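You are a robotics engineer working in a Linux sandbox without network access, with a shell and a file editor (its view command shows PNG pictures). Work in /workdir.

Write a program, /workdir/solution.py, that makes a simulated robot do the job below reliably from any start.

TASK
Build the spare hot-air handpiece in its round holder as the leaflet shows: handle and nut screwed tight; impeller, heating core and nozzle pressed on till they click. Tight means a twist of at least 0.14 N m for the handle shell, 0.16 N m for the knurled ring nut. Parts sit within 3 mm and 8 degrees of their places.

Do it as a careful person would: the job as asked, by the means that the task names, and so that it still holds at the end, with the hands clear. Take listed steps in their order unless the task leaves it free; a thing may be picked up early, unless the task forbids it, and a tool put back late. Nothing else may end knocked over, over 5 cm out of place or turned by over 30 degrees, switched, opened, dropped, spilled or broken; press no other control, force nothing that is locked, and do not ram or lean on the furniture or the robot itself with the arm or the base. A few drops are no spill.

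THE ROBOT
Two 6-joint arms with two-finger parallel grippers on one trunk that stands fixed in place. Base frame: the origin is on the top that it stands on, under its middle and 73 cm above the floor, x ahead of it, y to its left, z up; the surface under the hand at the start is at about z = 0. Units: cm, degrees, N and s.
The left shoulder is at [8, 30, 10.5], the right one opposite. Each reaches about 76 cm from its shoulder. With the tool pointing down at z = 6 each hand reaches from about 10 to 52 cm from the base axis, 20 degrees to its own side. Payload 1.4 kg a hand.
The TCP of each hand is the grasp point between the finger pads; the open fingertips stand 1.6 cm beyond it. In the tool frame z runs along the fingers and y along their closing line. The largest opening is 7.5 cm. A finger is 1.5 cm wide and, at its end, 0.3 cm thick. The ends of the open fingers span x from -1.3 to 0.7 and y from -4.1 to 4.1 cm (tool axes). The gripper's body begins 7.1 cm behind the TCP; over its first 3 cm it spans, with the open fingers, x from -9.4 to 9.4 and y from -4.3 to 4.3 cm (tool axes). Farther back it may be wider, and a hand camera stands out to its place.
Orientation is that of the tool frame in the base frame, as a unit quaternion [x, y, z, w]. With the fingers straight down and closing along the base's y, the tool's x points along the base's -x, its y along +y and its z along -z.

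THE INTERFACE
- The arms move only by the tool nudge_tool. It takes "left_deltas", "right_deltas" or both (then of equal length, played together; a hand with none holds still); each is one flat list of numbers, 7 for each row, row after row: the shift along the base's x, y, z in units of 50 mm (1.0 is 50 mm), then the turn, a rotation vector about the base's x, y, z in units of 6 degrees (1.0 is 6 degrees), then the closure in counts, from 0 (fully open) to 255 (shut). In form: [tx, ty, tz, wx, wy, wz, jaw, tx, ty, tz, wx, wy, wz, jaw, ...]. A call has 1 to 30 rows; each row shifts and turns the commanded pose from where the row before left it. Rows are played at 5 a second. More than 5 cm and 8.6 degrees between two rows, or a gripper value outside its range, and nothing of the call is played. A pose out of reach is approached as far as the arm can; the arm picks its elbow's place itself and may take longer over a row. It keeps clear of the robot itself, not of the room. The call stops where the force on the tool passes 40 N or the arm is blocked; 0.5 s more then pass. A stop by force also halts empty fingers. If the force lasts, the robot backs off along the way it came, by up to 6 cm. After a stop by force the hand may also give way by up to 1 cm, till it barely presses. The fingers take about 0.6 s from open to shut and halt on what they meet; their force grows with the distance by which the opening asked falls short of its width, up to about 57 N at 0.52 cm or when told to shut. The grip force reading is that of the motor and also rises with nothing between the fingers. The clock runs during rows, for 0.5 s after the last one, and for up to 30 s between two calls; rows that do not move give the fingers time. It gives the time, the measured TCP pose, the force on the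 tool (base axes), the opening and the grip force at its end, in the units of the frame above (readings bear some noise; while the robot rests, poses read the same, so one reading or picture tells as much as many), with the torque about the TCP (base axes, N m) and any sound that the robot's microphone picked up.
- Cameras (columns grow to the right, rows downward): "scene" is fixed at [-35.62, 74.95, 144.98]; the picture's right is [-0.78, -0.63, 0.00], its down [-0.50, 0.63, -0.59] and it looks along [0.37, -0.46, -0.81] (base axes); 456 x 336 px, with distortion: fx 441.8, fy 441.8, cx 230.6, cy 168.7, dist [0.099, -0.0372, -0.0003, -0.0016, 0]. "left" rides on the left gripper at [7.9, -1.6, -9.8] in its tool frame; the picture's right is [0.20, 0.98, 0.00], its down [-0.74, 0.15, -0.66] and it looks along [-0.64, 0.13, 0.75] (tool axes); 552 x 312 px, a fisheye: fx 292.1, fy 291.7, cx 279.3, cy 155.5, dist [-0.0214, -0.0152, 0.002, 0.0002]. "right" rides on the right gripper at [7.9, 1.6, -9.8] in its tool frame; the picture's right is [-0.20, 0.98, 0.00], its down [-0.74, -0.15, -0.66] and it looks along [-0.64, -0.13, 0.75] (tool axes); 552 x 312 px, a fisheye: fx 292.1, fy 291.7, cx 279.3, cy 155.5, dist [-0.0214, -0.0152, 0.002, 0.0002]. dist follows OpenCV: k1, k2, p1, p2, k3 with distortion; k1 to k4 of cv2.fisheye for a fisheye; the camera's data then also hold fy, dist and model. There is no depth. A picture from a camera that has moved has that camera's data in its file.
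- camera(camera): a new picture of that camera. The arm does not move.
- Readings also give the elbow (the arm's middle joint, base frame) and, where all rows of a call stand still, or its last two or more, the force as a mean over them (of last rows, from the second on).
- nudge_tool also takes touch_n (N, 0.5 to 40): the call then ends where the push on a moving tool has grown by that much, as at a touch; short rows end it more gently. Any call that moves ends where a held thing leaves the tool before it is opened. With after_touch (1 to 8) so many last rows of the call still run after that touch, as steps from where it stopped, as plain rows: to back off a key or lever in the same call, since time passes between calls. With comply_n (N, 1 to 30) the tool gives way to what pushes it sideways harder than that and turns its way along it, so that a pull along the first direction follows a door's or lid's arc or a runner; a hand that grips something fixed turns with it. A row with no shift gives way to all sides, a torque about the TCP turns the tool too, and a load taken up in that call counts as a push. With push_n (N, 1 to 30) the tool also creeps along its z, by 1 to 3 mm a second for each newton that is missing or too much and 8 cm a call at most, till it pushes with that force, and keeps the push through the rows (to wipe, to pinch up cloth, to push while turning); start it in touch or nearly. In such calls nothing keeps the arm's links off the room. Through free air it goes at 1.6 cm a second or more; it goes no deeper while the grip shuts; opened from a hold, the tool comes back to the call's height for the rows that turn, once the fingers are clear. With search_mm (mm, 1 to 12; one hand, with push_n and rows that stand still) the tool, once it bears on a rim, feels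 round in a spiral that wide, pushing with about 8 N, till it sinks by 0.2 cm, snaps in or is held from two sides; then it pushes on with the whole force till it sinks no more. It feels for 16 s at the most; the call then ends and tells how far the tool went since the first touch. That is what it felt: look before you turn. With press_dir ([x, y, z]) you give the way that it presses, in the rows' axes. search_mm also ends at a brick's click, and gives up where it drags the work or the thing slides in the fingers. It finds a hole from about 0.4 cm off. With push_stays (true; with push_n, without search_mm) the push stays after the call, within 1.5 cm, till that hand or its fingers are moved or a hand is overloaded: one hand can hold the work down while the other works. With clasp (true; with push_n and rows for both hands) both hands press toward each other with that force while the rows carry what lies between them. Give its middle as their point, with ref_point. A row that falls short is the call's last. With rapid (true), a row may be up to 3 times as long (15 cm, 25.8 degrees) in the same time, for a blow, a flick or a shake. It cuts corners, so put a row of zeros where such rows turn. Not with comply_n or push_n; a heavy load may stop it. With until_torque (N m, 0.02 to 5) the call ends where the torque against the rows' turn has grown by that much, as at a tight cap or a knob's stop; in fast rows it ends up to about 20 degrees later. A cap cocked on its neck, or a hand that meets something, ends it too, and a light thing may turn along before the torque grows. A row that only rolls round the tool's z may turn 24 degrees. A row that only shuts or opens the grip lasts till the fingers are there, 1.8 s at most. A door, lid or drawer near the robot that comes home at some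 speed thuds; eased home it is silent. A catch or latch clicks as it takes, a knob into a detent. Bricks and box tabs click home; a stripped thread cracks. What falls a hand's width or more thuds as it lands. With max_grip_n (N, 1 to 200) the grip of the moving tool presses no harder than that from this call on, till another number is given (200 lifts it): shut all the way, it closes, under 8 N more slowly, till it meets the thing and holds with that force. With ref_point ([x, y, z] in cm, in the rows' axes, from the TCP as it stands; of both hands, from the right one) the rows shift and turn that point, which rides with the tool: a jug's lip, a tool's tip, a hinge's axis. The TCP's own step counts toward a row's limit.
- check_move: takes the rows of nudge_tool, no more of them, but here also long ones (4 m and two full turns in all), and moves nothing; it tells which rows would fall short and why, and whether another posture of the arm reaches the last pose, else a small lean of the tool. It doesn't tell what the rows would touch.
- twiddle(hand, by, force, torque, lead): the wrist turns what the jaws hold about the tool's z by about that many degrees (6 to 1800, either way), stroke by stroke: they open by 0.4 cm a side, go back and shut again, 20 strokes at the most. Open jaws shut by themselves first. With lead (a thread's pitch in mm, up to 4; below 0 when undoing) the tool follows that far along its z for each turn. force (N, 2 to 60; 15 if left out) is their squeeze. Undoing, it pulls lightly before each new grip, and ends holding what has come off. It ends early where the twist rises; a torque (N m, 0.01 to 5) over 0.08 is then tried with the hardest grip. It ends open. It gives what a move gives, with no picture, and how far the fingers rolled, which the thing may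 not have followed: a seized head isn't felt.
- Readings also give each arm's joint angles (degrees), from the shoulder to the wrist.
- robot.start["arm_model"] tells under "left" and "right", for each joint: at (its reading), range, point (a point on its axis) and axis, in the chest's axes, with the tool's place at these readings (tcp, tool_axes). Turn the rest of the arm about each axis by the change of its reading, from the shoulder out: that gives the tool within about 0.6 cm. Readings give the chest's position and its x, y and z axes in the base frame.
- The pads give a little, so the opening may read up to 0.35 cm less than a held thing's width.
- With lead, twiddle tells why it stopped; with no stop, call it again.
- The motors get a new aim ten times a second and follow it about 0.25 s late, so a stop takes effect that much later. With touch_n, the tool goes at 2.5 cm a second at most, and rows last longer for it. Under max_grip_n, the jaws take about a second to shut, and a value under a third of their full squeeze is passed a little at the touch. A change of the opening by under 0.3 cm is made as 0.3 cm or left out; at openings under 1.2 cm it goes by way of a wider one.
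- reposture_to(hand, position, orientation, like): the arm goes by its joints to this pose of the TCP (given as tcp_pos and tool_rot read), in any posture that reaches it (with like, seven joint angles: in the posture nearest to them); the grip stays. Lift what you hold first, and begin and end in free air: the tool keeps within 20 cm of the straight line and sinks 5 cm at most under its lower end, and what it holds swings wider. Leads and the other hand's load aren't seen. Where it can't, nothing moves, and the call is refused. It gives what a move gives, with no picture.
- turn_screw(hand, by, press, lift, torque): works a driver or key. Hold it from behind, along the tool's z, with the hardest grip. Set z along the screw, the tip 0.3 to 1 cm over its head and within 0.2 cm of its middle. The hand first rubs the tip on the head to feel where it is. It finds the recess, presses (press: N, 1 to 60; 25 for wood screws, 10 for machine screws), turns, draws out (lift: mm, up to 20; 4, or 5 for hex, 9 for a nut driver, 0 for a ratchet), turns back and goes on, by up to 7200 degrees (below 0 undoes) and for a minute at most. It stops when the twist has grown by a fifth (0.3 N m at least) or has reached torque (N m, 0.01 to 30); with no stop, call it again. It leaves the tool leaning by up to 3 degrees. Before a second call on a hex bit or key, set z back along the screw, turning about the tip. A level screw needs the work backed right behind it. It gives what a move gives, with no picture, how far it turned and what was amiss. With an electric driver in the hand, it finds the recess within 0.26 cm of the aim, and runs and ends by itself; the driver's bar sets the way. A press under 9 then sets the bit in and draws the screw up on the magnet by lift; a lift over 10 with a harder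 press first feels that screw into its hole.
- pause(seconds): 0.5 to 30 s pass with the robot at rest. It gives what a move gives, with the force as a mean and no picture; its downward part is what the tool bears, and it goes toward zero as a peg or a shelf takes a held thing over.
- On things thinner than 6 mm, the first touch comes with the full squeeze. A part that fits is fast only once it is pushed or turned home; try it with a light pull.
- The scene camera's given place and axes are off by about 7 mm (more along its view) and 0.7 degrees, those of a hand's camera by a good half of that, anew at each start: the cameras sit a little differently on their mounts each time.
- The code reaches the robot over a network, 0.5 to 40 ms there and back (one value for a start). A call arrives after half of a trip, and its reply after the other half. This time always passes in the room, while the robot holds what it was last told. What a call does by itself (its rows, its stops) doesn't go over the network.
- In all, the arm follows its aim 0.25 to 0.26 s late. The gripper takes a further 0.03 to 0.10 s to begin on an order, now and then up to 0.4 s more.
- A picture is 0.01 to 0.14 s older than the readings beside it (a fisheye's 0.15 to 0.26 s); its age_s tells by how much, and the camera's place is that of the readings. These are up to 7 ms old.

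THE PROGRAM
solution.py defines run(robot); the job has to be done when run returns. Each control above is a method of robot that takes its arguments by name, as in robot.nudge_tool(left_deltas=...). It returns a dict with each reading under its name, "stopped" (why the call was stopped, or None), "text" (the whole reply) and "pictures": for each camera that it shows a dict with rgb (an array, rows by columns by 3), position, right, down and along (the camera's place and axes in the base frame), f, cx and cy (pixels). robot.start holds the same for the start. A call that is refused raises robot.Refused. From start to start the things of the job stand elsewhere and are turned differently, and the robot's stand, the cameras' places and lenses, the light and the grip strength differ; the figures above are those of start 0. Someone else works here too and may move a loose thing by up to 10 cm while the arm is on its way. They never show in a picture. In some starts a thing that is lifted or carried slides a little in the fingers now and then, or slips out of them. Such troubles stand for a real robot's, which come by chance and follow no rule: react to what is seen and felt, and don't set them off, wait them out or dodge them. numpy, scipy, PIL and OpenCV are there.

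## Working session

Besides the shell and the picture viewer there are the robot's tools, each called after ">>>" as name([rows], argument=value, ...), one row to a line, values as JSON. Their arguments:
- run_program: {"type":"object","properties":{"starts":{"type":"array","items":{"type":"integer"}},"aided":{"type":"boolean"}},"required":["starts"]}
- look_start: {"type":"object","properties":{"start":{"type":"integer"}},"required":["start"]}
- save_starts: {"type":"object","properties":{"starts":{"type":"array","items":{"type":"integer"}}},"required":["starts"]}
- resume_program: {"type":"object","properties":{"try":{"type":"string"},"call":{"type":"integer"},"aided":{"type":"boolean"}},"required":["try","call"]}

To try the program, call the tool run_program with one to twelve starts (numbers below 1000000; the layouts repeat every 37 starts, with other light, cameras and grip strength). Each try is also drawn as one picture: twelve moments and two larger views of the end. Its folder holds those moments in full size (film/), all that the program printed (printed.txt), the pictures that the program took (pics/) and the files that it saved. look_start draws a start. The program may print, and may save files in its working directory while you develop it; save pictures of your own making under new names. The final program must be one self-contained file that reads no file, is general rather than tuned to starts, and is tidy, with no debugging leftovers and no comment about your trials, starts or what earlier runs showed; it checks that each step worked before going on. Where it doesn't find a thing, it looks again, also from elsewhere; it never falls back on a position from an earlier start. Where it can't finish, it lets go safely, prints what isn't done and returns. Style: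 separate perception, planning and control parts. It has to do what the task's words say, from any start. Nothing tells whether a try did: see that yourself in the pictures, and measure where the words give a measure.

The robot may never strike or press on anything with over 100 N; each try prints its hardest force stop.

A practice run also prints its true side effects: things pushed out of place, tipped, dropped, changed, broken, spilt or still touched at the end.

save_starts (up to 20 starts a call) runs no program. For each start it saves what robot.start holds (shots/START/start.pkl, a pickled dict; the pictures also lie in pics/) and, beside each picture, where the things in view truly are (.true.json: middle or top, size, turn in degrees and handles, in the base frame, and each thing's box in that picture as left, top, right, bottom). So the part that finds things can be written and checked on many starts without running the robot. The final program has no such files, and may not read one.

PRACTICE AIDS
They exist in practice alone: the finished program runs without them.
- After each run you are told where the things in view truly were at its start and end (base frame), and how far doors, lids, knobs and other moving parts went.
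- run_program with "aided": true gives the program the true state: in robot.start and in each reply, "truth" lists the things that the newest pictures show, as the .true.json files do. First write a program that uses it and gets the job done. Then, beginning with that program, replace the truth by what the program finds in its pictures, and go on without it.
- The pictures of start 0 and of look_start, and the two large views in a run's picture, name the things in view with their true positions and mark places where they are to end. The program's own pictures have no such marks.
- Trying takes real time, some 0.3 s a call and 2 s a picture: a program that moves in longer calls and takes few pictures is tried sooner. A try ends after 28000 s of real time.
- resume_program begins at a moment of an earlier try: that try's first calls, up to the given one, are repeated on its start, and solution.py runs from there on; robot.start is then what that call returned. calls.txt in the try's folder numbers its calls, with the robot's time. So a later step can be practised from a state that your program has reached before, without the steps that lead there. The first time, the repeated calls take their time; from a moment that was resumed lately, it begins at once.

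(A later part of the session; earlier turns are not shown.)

>>> run_program(starts=[70,107,144,66,140,67,59,96], aided=true)

```text
start 70: the program ran to its end; ended at 1558 s after 1060 calls; force stops 0; side effects: none; picture: runs/050_start70/film.png
truly, at the start (base frame, cm): blower drum middle [18.1, 21.1, 2.0], turned -66.0 degrees; blower motor middle [11.8, -6.9, 2.6], turned 53.0 degrees; yellow damper ring middle [20.7, 32.6, 1.4], turned -37.0 degrees; blue grip sleeve middle [38.3, 14.3, 2.5], turned 72.0 degrees; red trim ring middle [21.8, -8.2, 0.6], turned 98.0 degrees; mica sleeve middle [9.4, -1.1, 2.5], turned 7.0 degrees; steel barrel middle [23.6, -14.4, 3.7], turned 164.0 degrees; orange insulating ring middle [38.2, 1.5, 0.4], turned 159.0 degrees; perforated heat guard middle [22.0, -22.2, 1.6], turned -146.0 degrees; white impeller middle [16.7, 3.8, 0.7], turned -88.0 degrees; handle shell middle [45.1, 31.1, 2.3], turned 78.0 degrees; ceramic heating core middle [30.2, -19.7, 0.9], turned -7.0 degrees; knurled ring nut middle [0.5, -15.6, 1.4], turned 109.0 degrees; brass nozzle middle [39.9, -5.9, 1.1], turned 6.0 degrees; leaflet middle [55.4, -3.6, 13.3], turned -82.0 degrees; scrap tray middle [21.5, -41.5, 0.9], turned -90.0 degrees
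truly, at the end (base frame, cm): blower drum middle [27.0, -1.0, 2.8], turned -92.0 degrees; blue grip sleeve middle [28.0, -1.1, 10.9], turned 41.0 degrees; red trim ring middle [28.0, -1.1, 14.0], turned 110.0 degrees; steel barrel middle [28.0, -1.1, 19.7], turned 176.0 degrees; perforated heat guard middle [28.0, -1.1, 19.3], turned -131.0 degrees; handle shell middle [28.0, -1.1, 10.4], turned -32.0 degrees; knurled ring nut middle [28.0, -1.1, 16.3], turned -7.0 degrees; brass nozzle middle [28.0, -1.1, 24.1], turned 35.0 degrees; scrap tray middle [21.5, -41.5, 0.9], turned -90.0 degrees; leaflet middle [44.4, -52.0, 13.3], turned -90.0 degrees; new blue charging board middle [18.0, -52.5, 1.8], turned -90.0 degrees; white rest block middle [18.0, -52.5, 0.7], turned -90.0 degrees; orange back cover middle [14.5, -62.5, 3.4], turned -90.0 degrees; leaflet middle [55.4, -3.6, 13.3], turned -82.0 degrees
Trying again, as a part is not where it was.
Trying again, as there is no free way for the left arm.

start 107: the program ran to its end; ended at 1386 s after 932 calls; force stops 0; side effects: none; picture: runs/050_start107/film.png
truly, at the start (base frame, cm): blower drum middle [18.1, 21.1, 2.0], turned -66.0 degrees; blower motor middle [11.8, -6.9, 2.6], turned 53.0 degrees; yellow damper ring middle [20.7, 32.6, 1.4], turned -37.0 degrees; blue grip sleeve middle [38.3, 14.3, 2.5], turned 72.0 degrees; red trim ring middle [21.8, -8.2, 0.6], turned 98.0 degrees; mica sleeve middle [9.4, -1.1, 2.5], turned 7.0 degrees; steel barrel middle [23.6, -14.4, 3.7], turned 164.0 degrees; orange insulating ring middle [38.2, 1.5, 0.4], turned 159.0 degrees; perforated heat guard middle [22.0, -22.2, 1.6], turned -146.0 degrees; white impeller middle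 [16.7, 3.8, 0.7], turned -88.0 degrees; handle shell middle [45.1, 31.1, 2.3], turned 78.0 degrees; ceramic heating core middle [30.2, -19.7, 0.9], turned -7.0 degrees; knurled ring nut middle [0.5, -15.6, 1.4], turned 109.0 degrees; brass nozzle middle [39.9, -5.9, 1.1], turned 6.0 degrees; leaflet middle [55.4, -3.6, 13.3], turned -82.0 degrees; scrap tray middle [21.5, -41.5, 0.9], turned -90.0 degrees
truly, at the end (base frame, cm): blower drum middle [27.0, -1.0, 2.8], turned -92.0 degrees; blue grip sleeve middle [28.1, -1.1, 10.9], turned 42.0 degrees; red trim ring middle [28.0, -1.0, 14.0], turned 113.0 degrees; steel barrel middle [28.1, -1.1, 19.7], turned 177.0 degrees; perforated heat guard middle [28.1, -1.1, 19.3], turned -130.0 degrees; handle shell middle [28.1, -1.1, 10.4], turned -33.0 degrees; knurled ring nut middle [28.1, -1.1, 16.3], turned -6.0 degrees; brass nozzle middle [28.1, -1.1, 24.1], turned -120.0 degrees; scrap tray middle [21.5, -41.5, 0.9], turned -90.0 degrees; leaflet middle [44.4, -52.0, 13.3], turned -90.0 degrees; new blue charging board middle [18.0, -52.5, 1.8], turned -90.0 degrees; white rest block middle [18.0, -52.5, 0.7], turned -90.0 degrees; orange back cover middle [14.5, -62.5, 3.4], turned -90.0 degrees; leaflet middle [55.4, -3.6, 13.3], turned -82.0 degrees
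Trying again, as there is no free way for the left arm.

start 144: the program ran to its end; ended at 1474 s after 1029 calls; force stops 0; side effects: none; picture: runs/050_start144/film.png
truly, at the start (base frame, cm): blower drum middle [18.1, 21.1, 2.0], turned -66.0 degrees; blower motor middle [11.8, -6.9, 2.6], turned 53.0 degrees; yellow damper ring middle [20.7, 32.6, 1.4], turned -37.0 degrees; blue grip sleeve middle [38.3, 14.3, 2.5], turned 72.0 degrees; red trim ring middle [21.8, -8.2, 0.6], turned 98.0 degrees; mica sleeve middle [9.4, -1.1, 2.5], turned 7.0 degrees; steel barrel middle [23.6, -14.4, 3.7], turned 164.0 degrees; orange insulating ring middle [38.2, 1.5, 0.4], turned 159.0 degrees; perforated heat guard middle [22.0, -22.2, 1.6], turned -146.0 degrees; white impeller middle [16.7, 3.8, 0.7], turned -88.0 degrees; handle shell middle [45.1, 31.1, 2.3], turned 78.0 degrees; ceramic heating core middle [30.2, -19.7, 0.9], turned -7.0 degrees; knurled ring nut middle [0.5, -15.6, 1.4], turned 109.0 degrees; brass nozzle middle [39.9, -5.9, 1.1], turned 6.0 degrees; leaflet middle [55.4, -3.6, 13.3], turned -82.0 degrees; scrap tray middle [21.5, -41.5, 0.9], turned -90.0 degrees
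truly, at the end (base frame, cm): blower drum middle [27.0, -1.0, 2.8], turned -92.0 degrees; blue grip sleeve middle [28.0, -1.1, 10.9], turned 42.0 degrees; red trim ring middle [28.0, -1.1, 14.0], turned 111.0 degrees; steel barrel middle [28.0, -1.1, 19.7], turned 163.0 degrees; perforated heat guard middle [28.0, -1.1, 19.3], turned -132.0 degrees; handle shell middle [28.0, -1.1, 10.4], turned -33.0 degrees; knurled ring nut middle [28.0, -1.1, 16.3], turned -8.0 degrees; brass nozzle middle [28.0, -1.1, 24.1], turned 11.0 degrees; scrap tray middle [21.5, -41.5, 0.9], turned -90.0 degrees; leaflet middle [44.4, -52.0, 13.3], turned -90.0 degrees; new blue charging board middle [18.0, -52.5, 1.8], turned -90.0 degrees; white rest block middle [18.0, -52.5, 0.7], turned -90.0 degrees; orange back cover middle [14.5, -62.5, 3.4], turned -90.0 degrees; leaflet middle [55.4, -3.6, 13.3], turned -82.0 degrees
Trying again, as there is no free way for the left arm.

start 66: the program ran to its end; ended at 1487 s after 997 calls; force stops 0; side effects: none; picture: runs/050_start66/film.png
truly, at the start (base frame, cm): blower drum middle [43.7, 24.9, 2.0], turned 170.0 degrees; blower motor middle [26.7, 54.4, 2.6], turned 57.0 degrees; yellow damper ring middle [36.9, 34.9, 1.4], turned 37.0 degrees; blue grip sleeve middle [37.6, 55.0, 2.5], turned 43.0 degrees; red trim ring middle [21.2, 44.0, 0.6], turned -51.0 degrees; mica sleeve middle [14.9, 26.6, 2.5], turned -137.0 degrees; steel barrel middle [28.9, 2.0, 3.7], turned 47.0 degrees; orange insulating ring middle [10.8, 16.5, 0.4], turned -1.0 degrees; perforated heat guard middle [37.8, 10.2, 1.6], turned -156.0 degrees; white impeller middle [9.4, 50.1, 0.7], turned -23.0 degrees; handle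 shell middle [54.0, 55.0, 2.3], turned 24.0 degrees; ceramic heating core middle [15.9, 33.2, 0.9], turned -28.0 degrees; knurled ring nut middle [45.1, 33.8, 1.4], turned 162.0 degrees; brass nozzle middle [27.5, -6.5, 1.1], turned -47.0 degrees; leaflet middle [49.6, -27.1, 13.3], turned -90.0 degrees; new blue charging board middle [23.0, -27.5, 1.8], turned -90.0 degrees
truly, at the end (base frame, cm): blower drum middle [32.0, 24.0, 2.8], turned -93.0 degrees; blue grip sleeve middle [33.0, 23.9, 10.9], turned -17.0 degrees; red trim ring middle [33.0, 24.0, 14.0], turned -127.0 degrees; steel barrel middle [33.0, 23.9, 19.7], turned 128.0 degrees; perforated heat guard middle [33.1, 23.9, 19.3], turned -138.0 degrees; handle shell middle [33.0, 23.9, 10.4], turned 56.0 degrees; knurled ring nut middle [33.0, 23.9, 16.3], turned 149.0 degrees; brass nozzle middle [33.0, 23.9, 24.1], turned -151.0 degrees; orange back cover middle [19.5, -37.5, 3.4], turned -90.0 degrees; new blue charging board middle [23.0, -27.5, 1.8], turned -90.0 degrees; white rest block middle [23.0, -27.5, 0.7], turned -90.0 degrees; leaflet middle [49.6, -27.1, 13.3], turned -90.0 degrees; scrap tray middle [26.5, -16.5, 0.9], turned -90.0 degrees; green round cell middle [24.2, -59.6, 3.7], turned -90.0 degrees; green round cell middle [19.8, -59.6, 3.7], turned -90.0 degrees; wooden cell block middle [22.0, -64.0, 0.8], turned -90.0 degrees
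Trying again, as a part is not where it was.
Trying again, as the barrel slipped out of the left hand.
Trying again, as the left hand's fingers met something.
Trying again, as the nozzle slipped out of the right hand.

start 140: the program ran to its end; ended at 1442 s after 989 calls; force stops 0; side effects: none; picture: runs/050_start140/film.png
truly, at the start (base frame, cm): blower drum middle [43.7, 24.9, 2.0], turned 170.0 degrees; blower motor middle [26.7, 54.4, 2.6], turned 57.0 degrees; yellow damper ring middle [36.9, 34.9, 1.4], turned 37.0 degrees; blue grip sleeve middle [37.6, 55.0, 2.5], turned 43.0 degrees; red trim ring middle [21.2, 44.0, 0.6], turned -51.0 degrees; mica sleeve middle [14.9, 26.6, 2.5], turned -137.0 degrees; steel barrel middle [28.9, 2.0, 3.7], turned 47.0 degrees; orange insulating ring middle [10.8, 16.5, 0.4], turned -1.0 degrees; perforated heat guard middle [37.8, 10.2, 1.6], turned -156.0 degrees; white impeller middle [9.4, 50.1, 0.7], turned -23.0 degrees; handle shell middle [54.0, 55.0, 2.3], turned 24.0 degrees; ceramic heating core middle [15.9, 33.2, 0.9], turned -28.0 degrees; knurled ring nut middle [45.1, 33.8, 1.4], turned 162.0 degrees; brass nozzle middle [27.5, -6.5, 1.1], turned -47.0 degrees; leaflet middle [49.6, -27.1, 13.3], turned -90.0 degrees; new blue charging board middle [23.0, -27.5, 1.8], turned -90.0 degrees
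truly, at the end (base frame, cm): blower drum middle [31.9, 24.0, 2.8], turned -92.0 degrees; blue grip sleeve middle [32.9, 24.0, 10.9], turned -17.0 degrees; red trim ring middle [33.0, 24.0, 14.0], turned -141.0 degrees; steel barrel middle [33.0, 23.9, 19.7], turned 75.0 degrees; perforated heat guard middle [32.9, 23.9, 19.3], turned -135.0 degrees; handle shell middle [33.0, 23.9, 10.4], turned 57.0 degrees; knurled ring nut middle [33.0, 23.9, 16.3], turned 150.0 degrees; brass nozzle middle [33.0, 24.0, 24.1], turned -140.0 degrees; orange back cover middle [19.5, -37.5, 3.4], turned -90.0 degrees; new blue charging board middle [23.0, -27.5, 1.8], turned -90.0 degrees; white rest block middle [23.0, -27.5, 0.7], turned -90.0 degrees; leaflet middle [49.6, -27.1, 13.3], turned -90.0 degrees; scrap tray middle [26.5, -16.5, 0.9], turned -90.0 degrees; green round cell middle [24.2, -59.6, 3.7], turned -90.0 degrees; green round cell middle [19.8, -59.6, 3.7], turned -90.0 degrees; wooden cell block middle [22.0, -64.0, 0.8], turned -90.0 degrees
Trying again, as the insulator slipped out of the left hand.
Trying again, as a pose is out of the right arm's reach.
Trying again, as a part is not where it was.

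start 67: the program ran to its end; ended at 1459 s after 971 calls; force stops 0; side effects: none; picture: runs/050_start67/film.png
truly, at the start (base frame, cm): blower drum middle [43.2, 14.9, 2.0], turned -110.0 degrees; blower motor middle [55.7, 51.6, 2.6], turned -154.0 degrees; yellow damper ring middle [15.5, 41.6, 1.4], turned -162.0 degrees; blue grip sleeve middle [30.1, 57.5, 2.5], turned -78.0 degrees; red trim ring middle [43.4, 47.9, 0.6], turned -74.0 degrees; mica sleeve middle [35.8, 30.4, 2.5], turned 119.0 degrees; steel barrel middle [22.8, 1.5, 3.7], turned 100.0 degrees; orange insulating ring middle [23.9, 28.6, 0.4], turned 6.0 degrees; perforated heat guard middle [9.9, 8.5, 1.6], turned 42.0 degrees; white impeller middle [29.6, 45.4, 0.7], turned -118.0 degrees; handle shell middle [11.9, 53.5, 2.3], turned 66.0 degrees; ceramic heating core middle [40.0, -0.9, 0.9], turned 116.0 degrees; knurled ring nut middle [24.3, 13.3, 1.4], turned -177.0 degrees; brass nozzle middle [22.9, 20.9, 1.1], turned 6.0 degrees; leaflet middle [49.4, -27.0, 13.3], turned -90.0 degrees; new blue charging board middle [23.0, -27.5, 1.8], turned -90.0 degrees
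truly, at the end (base frame, cm): blower drum middle [32.0, 24.0, 2.8], turned -92.0 degrees; blue grip sleeve middle [33.0, 24.0, 10.9], turned -138.0 degrees; red trim ring middle [33.1, 23.9, 14.0], turned -110.0 degrees; steel barrel middle [33.1, 23.9, 19.7], turned 145.0 degrees; perforated heat guard middle [33.1, 23.9, 19.3], turned 86.0 degrees; handle shell middle [33.0, 23.9, 10.4], turned -31.0 degrees; knurled ring nut middle [33.0, 23.9, 16.3], turned -172.0 degrees; brass nozzle middle [33.1, 23.9, 24.1], turned 180.0 degrees; orange back cover middle [19.5, -37.5, 3.4], turned -90.0 degrees; new blue charging board middle [23.0, -27.5, 1.8], turned -90.0 degrees; white rest block middle [23.0, -27.5, 0.7], turned -90.0 degrees; leaflet middle [49.4, -27.0, 13.3], turned -90.0 degrees; scrap tray middle [26.5, -16.5, 0.9], turned -90.0 degrees; green round cell middle [24.2, -59.6, 3.7], turned -90.0 degrees; green round cell middle [19.8, -59.6, 3.7], turned -90.0 degrees; wooden cell block middle [22.0, -64.0, 0.8], turned -90.0 degrees
Trying again, as the fingers did not close on the insulator.

start 59: the program ran to its end; ended at 1596 s after 1129 calls; force stops 0; side effects: none; picture: runs/050_start59/film.png
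truly, at the start (base frame, cm): blower drum middle [31.3, 16.0, 2.0], turned -178.0 degrees; blower motor middle [27.0, -3.3, 2.6], turned -167.0 degrees; yellow damper ring middle [23.4, 13.6, 1.4], turned -153.0 degrees; blue grip sleeve middle [29.9, 26.2, 2.5], turned 14.0 degrees; red trim ring middle [39.7, 33.2, 0.6], turned -101.0 degrees; mica sleeve middle [33.3, -23.7, 2.5], turned -138.0 degrees; steel barrel middle [19.9, -20.6, 3.7], turned -102.0 degrees; orange insulating ring middle [20.1, 4.3, 0.4], turned -39.0 degrees; perforated heat guard middle [24.7, -12.3, 1.6], turned -2.0 degrees; white impeller middle [30.0, 35.3, 0.7], turned 41.0 degrees; handle shell middle [15.6, 26.6, 2.3], turned 92.0 degrees; ceramic heating core middle [36.2, -15.1, 0.9], turned 175.0 degrees; knurled ring nut middle [35.4, -9.5, 1.4], turned -88.0 degrees; brass nozzle middle [42.6, -3.3, 1.1], turned 94.0 degrees; scrap tray middle [26.5, -36.5, 0.9], turned -90.0 degrees; leaflet middle [49.4, -47.0, 13.3], turned -90.0 degrees
truly, at the end (base frame, cm): blower drum middle [32.1, 4.0, 2.8], turned -91.0 degrees; blue grip sleeve middle [33.1, 4.0, 10.9], turned -43.0 degrees; red trim ring middle [33.1, 4.0, 14.0], turned -144.0 degrees; steel barrel middle [33.1, 4.0, 19.7], turned -70.0 degrees; perforated heat guard middle [33.1, 4.0, 19.3], turned 28.0 degrees; handle shell middle [33.1, 4.0, 10.4], turned 0.0 degrees; knurled ring nut middle [33.1, 4.0, 16.3], turned -96.0 degrees; brass nozzle middle [33.1, 4.1, 24.1], turned 73.0 degrees; scrap tray middle [26.5, -36.5, 0.9], turned -90.0 degrees; new blue charging board middle [23.0, -47.5, 1.8], turned -90.0 degrees; white rest block middle [23.0, -47.5, 0.7], turned -90.0 degrees; leaflet middle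 [49.4, -47.0, 13.3], turned -90.0 degrees; orange back cover middle [19.5, -57.5, 3.4], turned -90.0 degrees
Trying again, as the fingers did not close on the impeller.
Trying again, as the handle has shifted.
Trying again, as the right hand's fingers met something.
Trying again, as the nozzle has shifted.

start 96: the program ran to its end; ended at 1477 s after 1016 calls; force stops 0; side effects: none; picture: runs/050_start96/film.png
truly, at the start (base frame, cm): blower drum middle [31.3, 16.0, 2.0], turned -178.0 degrees; blower motor middle [27.0, -3.3, 2.6], turned -167.0 degrees; yellow damper ring middle [23.4, 13.6, 1.4], turned -153.0 degrees; blue grip sleeve middle [29.9, 26.2, 2.5], turned 14.0 degrees; red trim ring middle [39.7, 33.2, 0.6], turned -101.0 degrees; mica sleeve middle [33.3, -23.7, 2.5], turned -138.0 degrees; steel barrel middle [19.9, -20.6, 3.7], turned -102.0 degrees; orange insulating ring middle [20.1, 4.3, 0.4], turned -39.0 degrees; perforated heat guard middle [24.7, -12.3, 1.6], turned -2.0 degrees; white impeller middle [30.0, 35.3, 0.7], turned 41.0 degrees; handle shell middle [15.6, 26.6, 2.3], turned 92.0 degrees; ceramic heating core middle [36.2, -15.1, 0.9], turned 175.0 degrees; knurled ring nut middle [35.4, -9.5, 1.4], turned -88.0 degrees; brass nozzle middle [42.6, -3.3, 1.1], turned 94.0 degrees; scrap tray middle [26.5, -36.5, 0.9], turned -90.0 degrees; leaflet middle [49.4, -47.0, 13.3], turned -90.0 degrees
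truly, at the end (base frame, cm): blower drum middle [32.0, 4.0, 2.8], turned -92.0 degrees; blue grip sleeve middle [33.0, 3.9, 10.9], turned -45.0 degrees; red trim ring middle [33.0, 3.9, 14.0], turned -145.0 degrees; steel barrel middle [33.1, 3.9, 19.7], turned -74.0 degrees; perforated heat guard middle [33.0, 4.0, 19.3], turned 28.0 degrees; handle shell middle [33.0, 3.9, 10.4], turned -3.0 degrees; knurled ring nut middle [33.0, 3.9, 16.3], turned -97.0 degrees; brass nozzle middle [33.0, 3.9, 24.1], turned 76.0 degrees; scrap tray middle [26.5, -36.5, 0.9], turned -90.0 degrees; new blue charging board middle [23.0, -47.5, 1.8], turned -90.0 degrees; white rest block middle [23.0, -47.5, 0.7], turned -90.0 degrees; leaflet middle [49.4, -47.0, 13.3], turned -90.0 degrees; orange back cover middle [19.5, -57.5, 3.4], turned -90.0 degrees
Trying again, as a part is not where it was.
```

```bash
cd /workdir; for k in 66 67 59 140; do echo "== $k"; grep -B4 -A4 -E "SETBACK.*(met some|did not close|out of the .* reach)" runs/050_start$k/log.txt | cut -c1-190; done; grep -h "TRUTH-MOVED" runs/050*/log.txt | cut -c1-150
```

```text
== 66
682 t=1000 w=914 done barrel
682 t=1000 w=915 PLAN insulator cost 10.1 left early 0.0 skew 0 from [10. 17.  0.] tool [-0.45  0.45 -0.77] -> [ 0.32 -0.56 -0.77] to [32. 24. 16.]
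686 t=1012 w=919 take insulator z 0.02 tilt 0.0/0 err [-7.3  1.4  0.2] moved [ 0.2 -0.6  0.   0.   0.   0. ] worth 0.69
692 t=1018 w=922 MET [-1.8  3.1 -1.1  1.2  0.6  0.5] 2.01 1.17 [ 0.1 -4.9 11.8]
695 t=1026 w=925 SETBACK the left hand's fingers met something @ ['put_on', 'take', 'close_in']
701 t=1041 w=933 search 3 [-7. -0.] [27. 34.] ['insulator']
701 t=1041 w=935 found insulator z 0.03 tilt 0.0/0 err [-6.8  2.1  0.3] [10.12 16.71  0.43]
701 t=1041 w=936 PLAN insulator cost 14.9 left early 0.0 skew 0 from [10. 17.  0.] tool [-0.56  0.32 -0.77] -> [ 0.32 -0.56 -0.77] to [32. 24. 16.]
704 t=1047 w=939 take insulator z 0.03 tilt 0.0/0 err [-7.3  1.5  0.3] moved [-0.5 -0.6  0.   0.  -0.   0. ] worth 0.64
== 67
638 t=938 w=917 done barrel
638 t=938 w=917 PLAN insulator cost 6.8 left early 0.0 skew 0 from [23. 28.  0.] tool [ 0.25 -0.43 -0.87] -> [ 0.48 -0.13 -0.87] to [32. 24. 16.]
642 t=948 w=921 take insulator z 0.02 tilt 0.0/0 err [-6.4 -2.6  0.2] moved [ 0.8 -1.1  0.  -0.  -0.  -0. ] worth 0.54
643 t=948 TRUTH-MOVED insulator [23.9, 28.6, 0.4] -> [23.9, 22.8, 0.4] tilt 0 0 last seen call 642
650 t=964 w=927 SETBACK the fingers did not close on the insulator @ ['put_on', 'take', 'pinch']
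657 t=990 w=947 search 3 [ 6. 11.] [40. 45.] ['insulator']
657 t=990 w=948 found insulator z 0.03 tilt 0.0/0 err [-7.6 -1.6  0.3] [23.14 22.64  0.43]
657 t=990 w=948 PLAN insulator cost 6.5 left early 0.0 skew 0 from [23. 23.  0.] tool [ 0.48  0.13 -0.87] -> [ 0.48 -0.13 -0.87] to [32. 24. 16.]
660 t=999 w=953 take insulator z 0.03 tilt 0.0/0 err [-6.5 -0.8  0.3] moved [ 1.1  0.8  0.   0.  -0.   0. ] worth 0.51
== 59
202 t=321 w=467 done damper
202 t=321 w=467 PLAN impeller cost 5.1 left early 0.0 skew 0 from [28. 36.  1.] tool [ 0.17  0.05 -0.98] -> [ 0.15 -0.09 -0.98] to [32.  4.  5.]
206 t=330 w=471 take impeller z 0.00 tilt 0.0/0 err [-16.    1.7   0. ] moved [ 0.1 -0.5  0.   0.  -0.  -0. ] worth 0.83
207 t=330 TRUTH-MOVED impeller [30.0, 35.3, 0.7] -> [22.5, 35.3, 0.7] tilt 0 0 last seen call 206
215 t=345 w=476 SETBACK the fingers did not close on the impeller @ ['put_on', 'take', 'pinch']
221 t=357 w=483 search 3 [11. 18.] [45. 52.] ['impeller']
221 t=357 w=484 found impeller z 0.02 tilt 0.0/0 err [-16.    0.9   0.2] [20.9  35.39  0.72]
221 t=357 w=485 PLAN impeller cost 5.2 left early 0.0 skew 0 from [21. 35.  1.] tool [ 0.  0. -1.] -> [ 0. -0. -1.] to [32.  4.  5.]
224 t=364 w=488 take impeller z 0.02 tilt 0.0/0 err [-16.3   0.5   0.2] moved [-0.3 -0.4 -0.   0.  -0.  -0. ] worth 0.87
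--
447 t=700 w=723 done handle
447 t=700 w=725 PLAN sleeve cost 0.7 right early 0.0 skew 0 from [28. 26.  3.] tool [ 0.17  0.62 -0.77] -> [ 0.45  0.46 -0.77] to [32.  4.  8.]
451 t=711 w=730 take sleeve z 0.01 tilt 0.1/0 err [-14.9   3.2   0.1] moved [-0.3  1.   0.  -0.   0.  -0. ] worth 0.57
456 t=717 w=732 MET [ 0.2  1.7  6.8  0.8 -0.4  0. ] 1.19 -0.83 [1.7 3.1 0.6]
459 t=725 w=736 SETBACK the right hand's fingers met something @ ['put_on', 'take', 'close_in']
465 t=736 w=742 search 3 [11. 10.] [45. 44.] ['sleeve']
465 t=736 w=744 found sleeve z 0.01 tilt 0.1/0 err [-15.3   2.    0.1] [28.37 26.4   2.51]
465 t=736 w=745 PLAN sleeve cost 1.0 left early 0.0 skew 0 from [28. 26.  3.] tool [ 0.62  0.17 -0.77] -> [ 0.46 -0.45 -0.77] to [32.  4.  8.]
468 t=743 w=748 take sleeve z 0.01 tilt 0.1/0 err [-15.1   3.2   0.1] moved [ 0.1  1.2  0.   0.   0.  -0. ] worth 0.67
== 140
749 t=1073 w=1022 HEIGHT nut z 15.47 tilt 0.3/0 err [-9.4  0.5  0.2] | rel [0.1 0. ] sup [0.51 0.77 0.66 0.67] play [0.1 0.2] exp 15.45 worth 0.57
749 t=1073 w=1024 STROKES 4.21 right 8 [-0.47  0.82 -0.34]
753 t=1082 w=1028 take nut z 15.56 tilt 0.3/0 err [-8.5  1.1  1.1] moved [0. 0. 0. 0. 0. 0.] worth 0.00
771 t=1101 w=1043    stroke [-0.05  0.03  0.02] [-0.9 -1.7  0. ] 4.22 16.80 25
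773 t=1103 w=1045 SETBACK a pose is out of the right arm's reach @ ['finish', 'screw', 'circle', 'trace']
777 t=1106 w=1049 HEIGHT nut z 15.48 tilt 0.9/0 err [-8.  -1.3  1.3] | rel [0.2 0.3] sup [0.53 0.71 0.42 0.63] play [0.2 0.4] exp 15.45 worth 0.42
777 t=1106 w=1050 STROKES 4.25 left 7 [ 0.67  0.38 -0.64]
781 t=1117 w=1056 take nut z 15.40 tilt 0.2/0 err [-7.1 -0.4  0.5] moved [0. 0. 0. 0. 0. 0.] worth 0.00
793 t=1132 w=1067    stroke [0.09 0.03 0.03] [-0.6 -2.4  0.4] 4.30 17.66 25
878 t=1318 TRUTH-MOVED nozzle [15.0, -11.3, 2.5] -> [13.6, -11.2, 1.9] tilt 28 0 last seen call 877
877 t=1274 TRUTH-MOVED guard [37.8, 10.2, 1.6] -> [31.6, 12.6, 1.6] tilt 0 0 last seen call 876
943 t=1370 TRUTH-MOVED nozzle [28.1, 8.2, 2.5] -> [26.5, 8.4, 1.9] tilt 29 0 last seen call 942
980 t=1406 TRUTH-MOVED nozzle [22.8, 15.0, 2.4] -> [24.3, 15.9, 1.9] tilt 29 0 last seen call 979
207 t=330 TRUTH-MOVED impeller [30.0, 35.3, 0.7] -> [22.5, 35.3, 0.7] tilt 0 0 last seen call 206
315 t=493 TRUTH-MOVED handle [15.8, -6.0, 3.0] -> [15.2, -5.3, 2.4] tilt 99 98 last seen call 314
1021 t=1459 TRUTH-MOVED nozzle [16.3, 6.3, 2.5] -> [17.3, 8.0, 1.9] tilt 28 0 last seen call 1020
76 t=139 TRUTH-MOVED drum [43.7, 24.9, 2.0] -> [45.2, 15.2, 2.0] tilt 0 0 last seen call 75
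643 t=948 TRUTH-MOVED insulator [23.9, 28.6, 0.4] -> [23.9, 22.8, 0.4] tilt 0 0 last seen call 642
925 t=1391 TRUTH-MOVED nozzle [27.9, 8.2, 2.3] -> [26.7, 8.5, 1.9] tilt 29 0 last seen call 924
695 t=993 TRUTH-MOVED insulator [38.2, 1.5, 0.4] -> [39.5, -4.3, 0.4] tilt 0 0 last seen call 694
1009 t=1484 TRUTH-MOVED nozzle [22.8, 14.8, 2.5] -> [23.8, 16.0, 1.9] tilt 28 0 last seen call 1008
312 t=470 TRUTH-MOVED handle [13.9, -7.9, 2.4] -> [13.3, -7.3, 2.4] tilt 98 98 last seen call 311
313 t=472 TRUTH-MOVED handle [13.3, -7.3, 2.4] -> [12.9, -7.1, 2.3] tilt 98 98 last seen call 312
968 t=1413 TRUTH-MOVED nozzle [16.2, 6.3, 2.5] -> [17.4, 7.3, 1.9] tilt 28 0 last seen call 967
```

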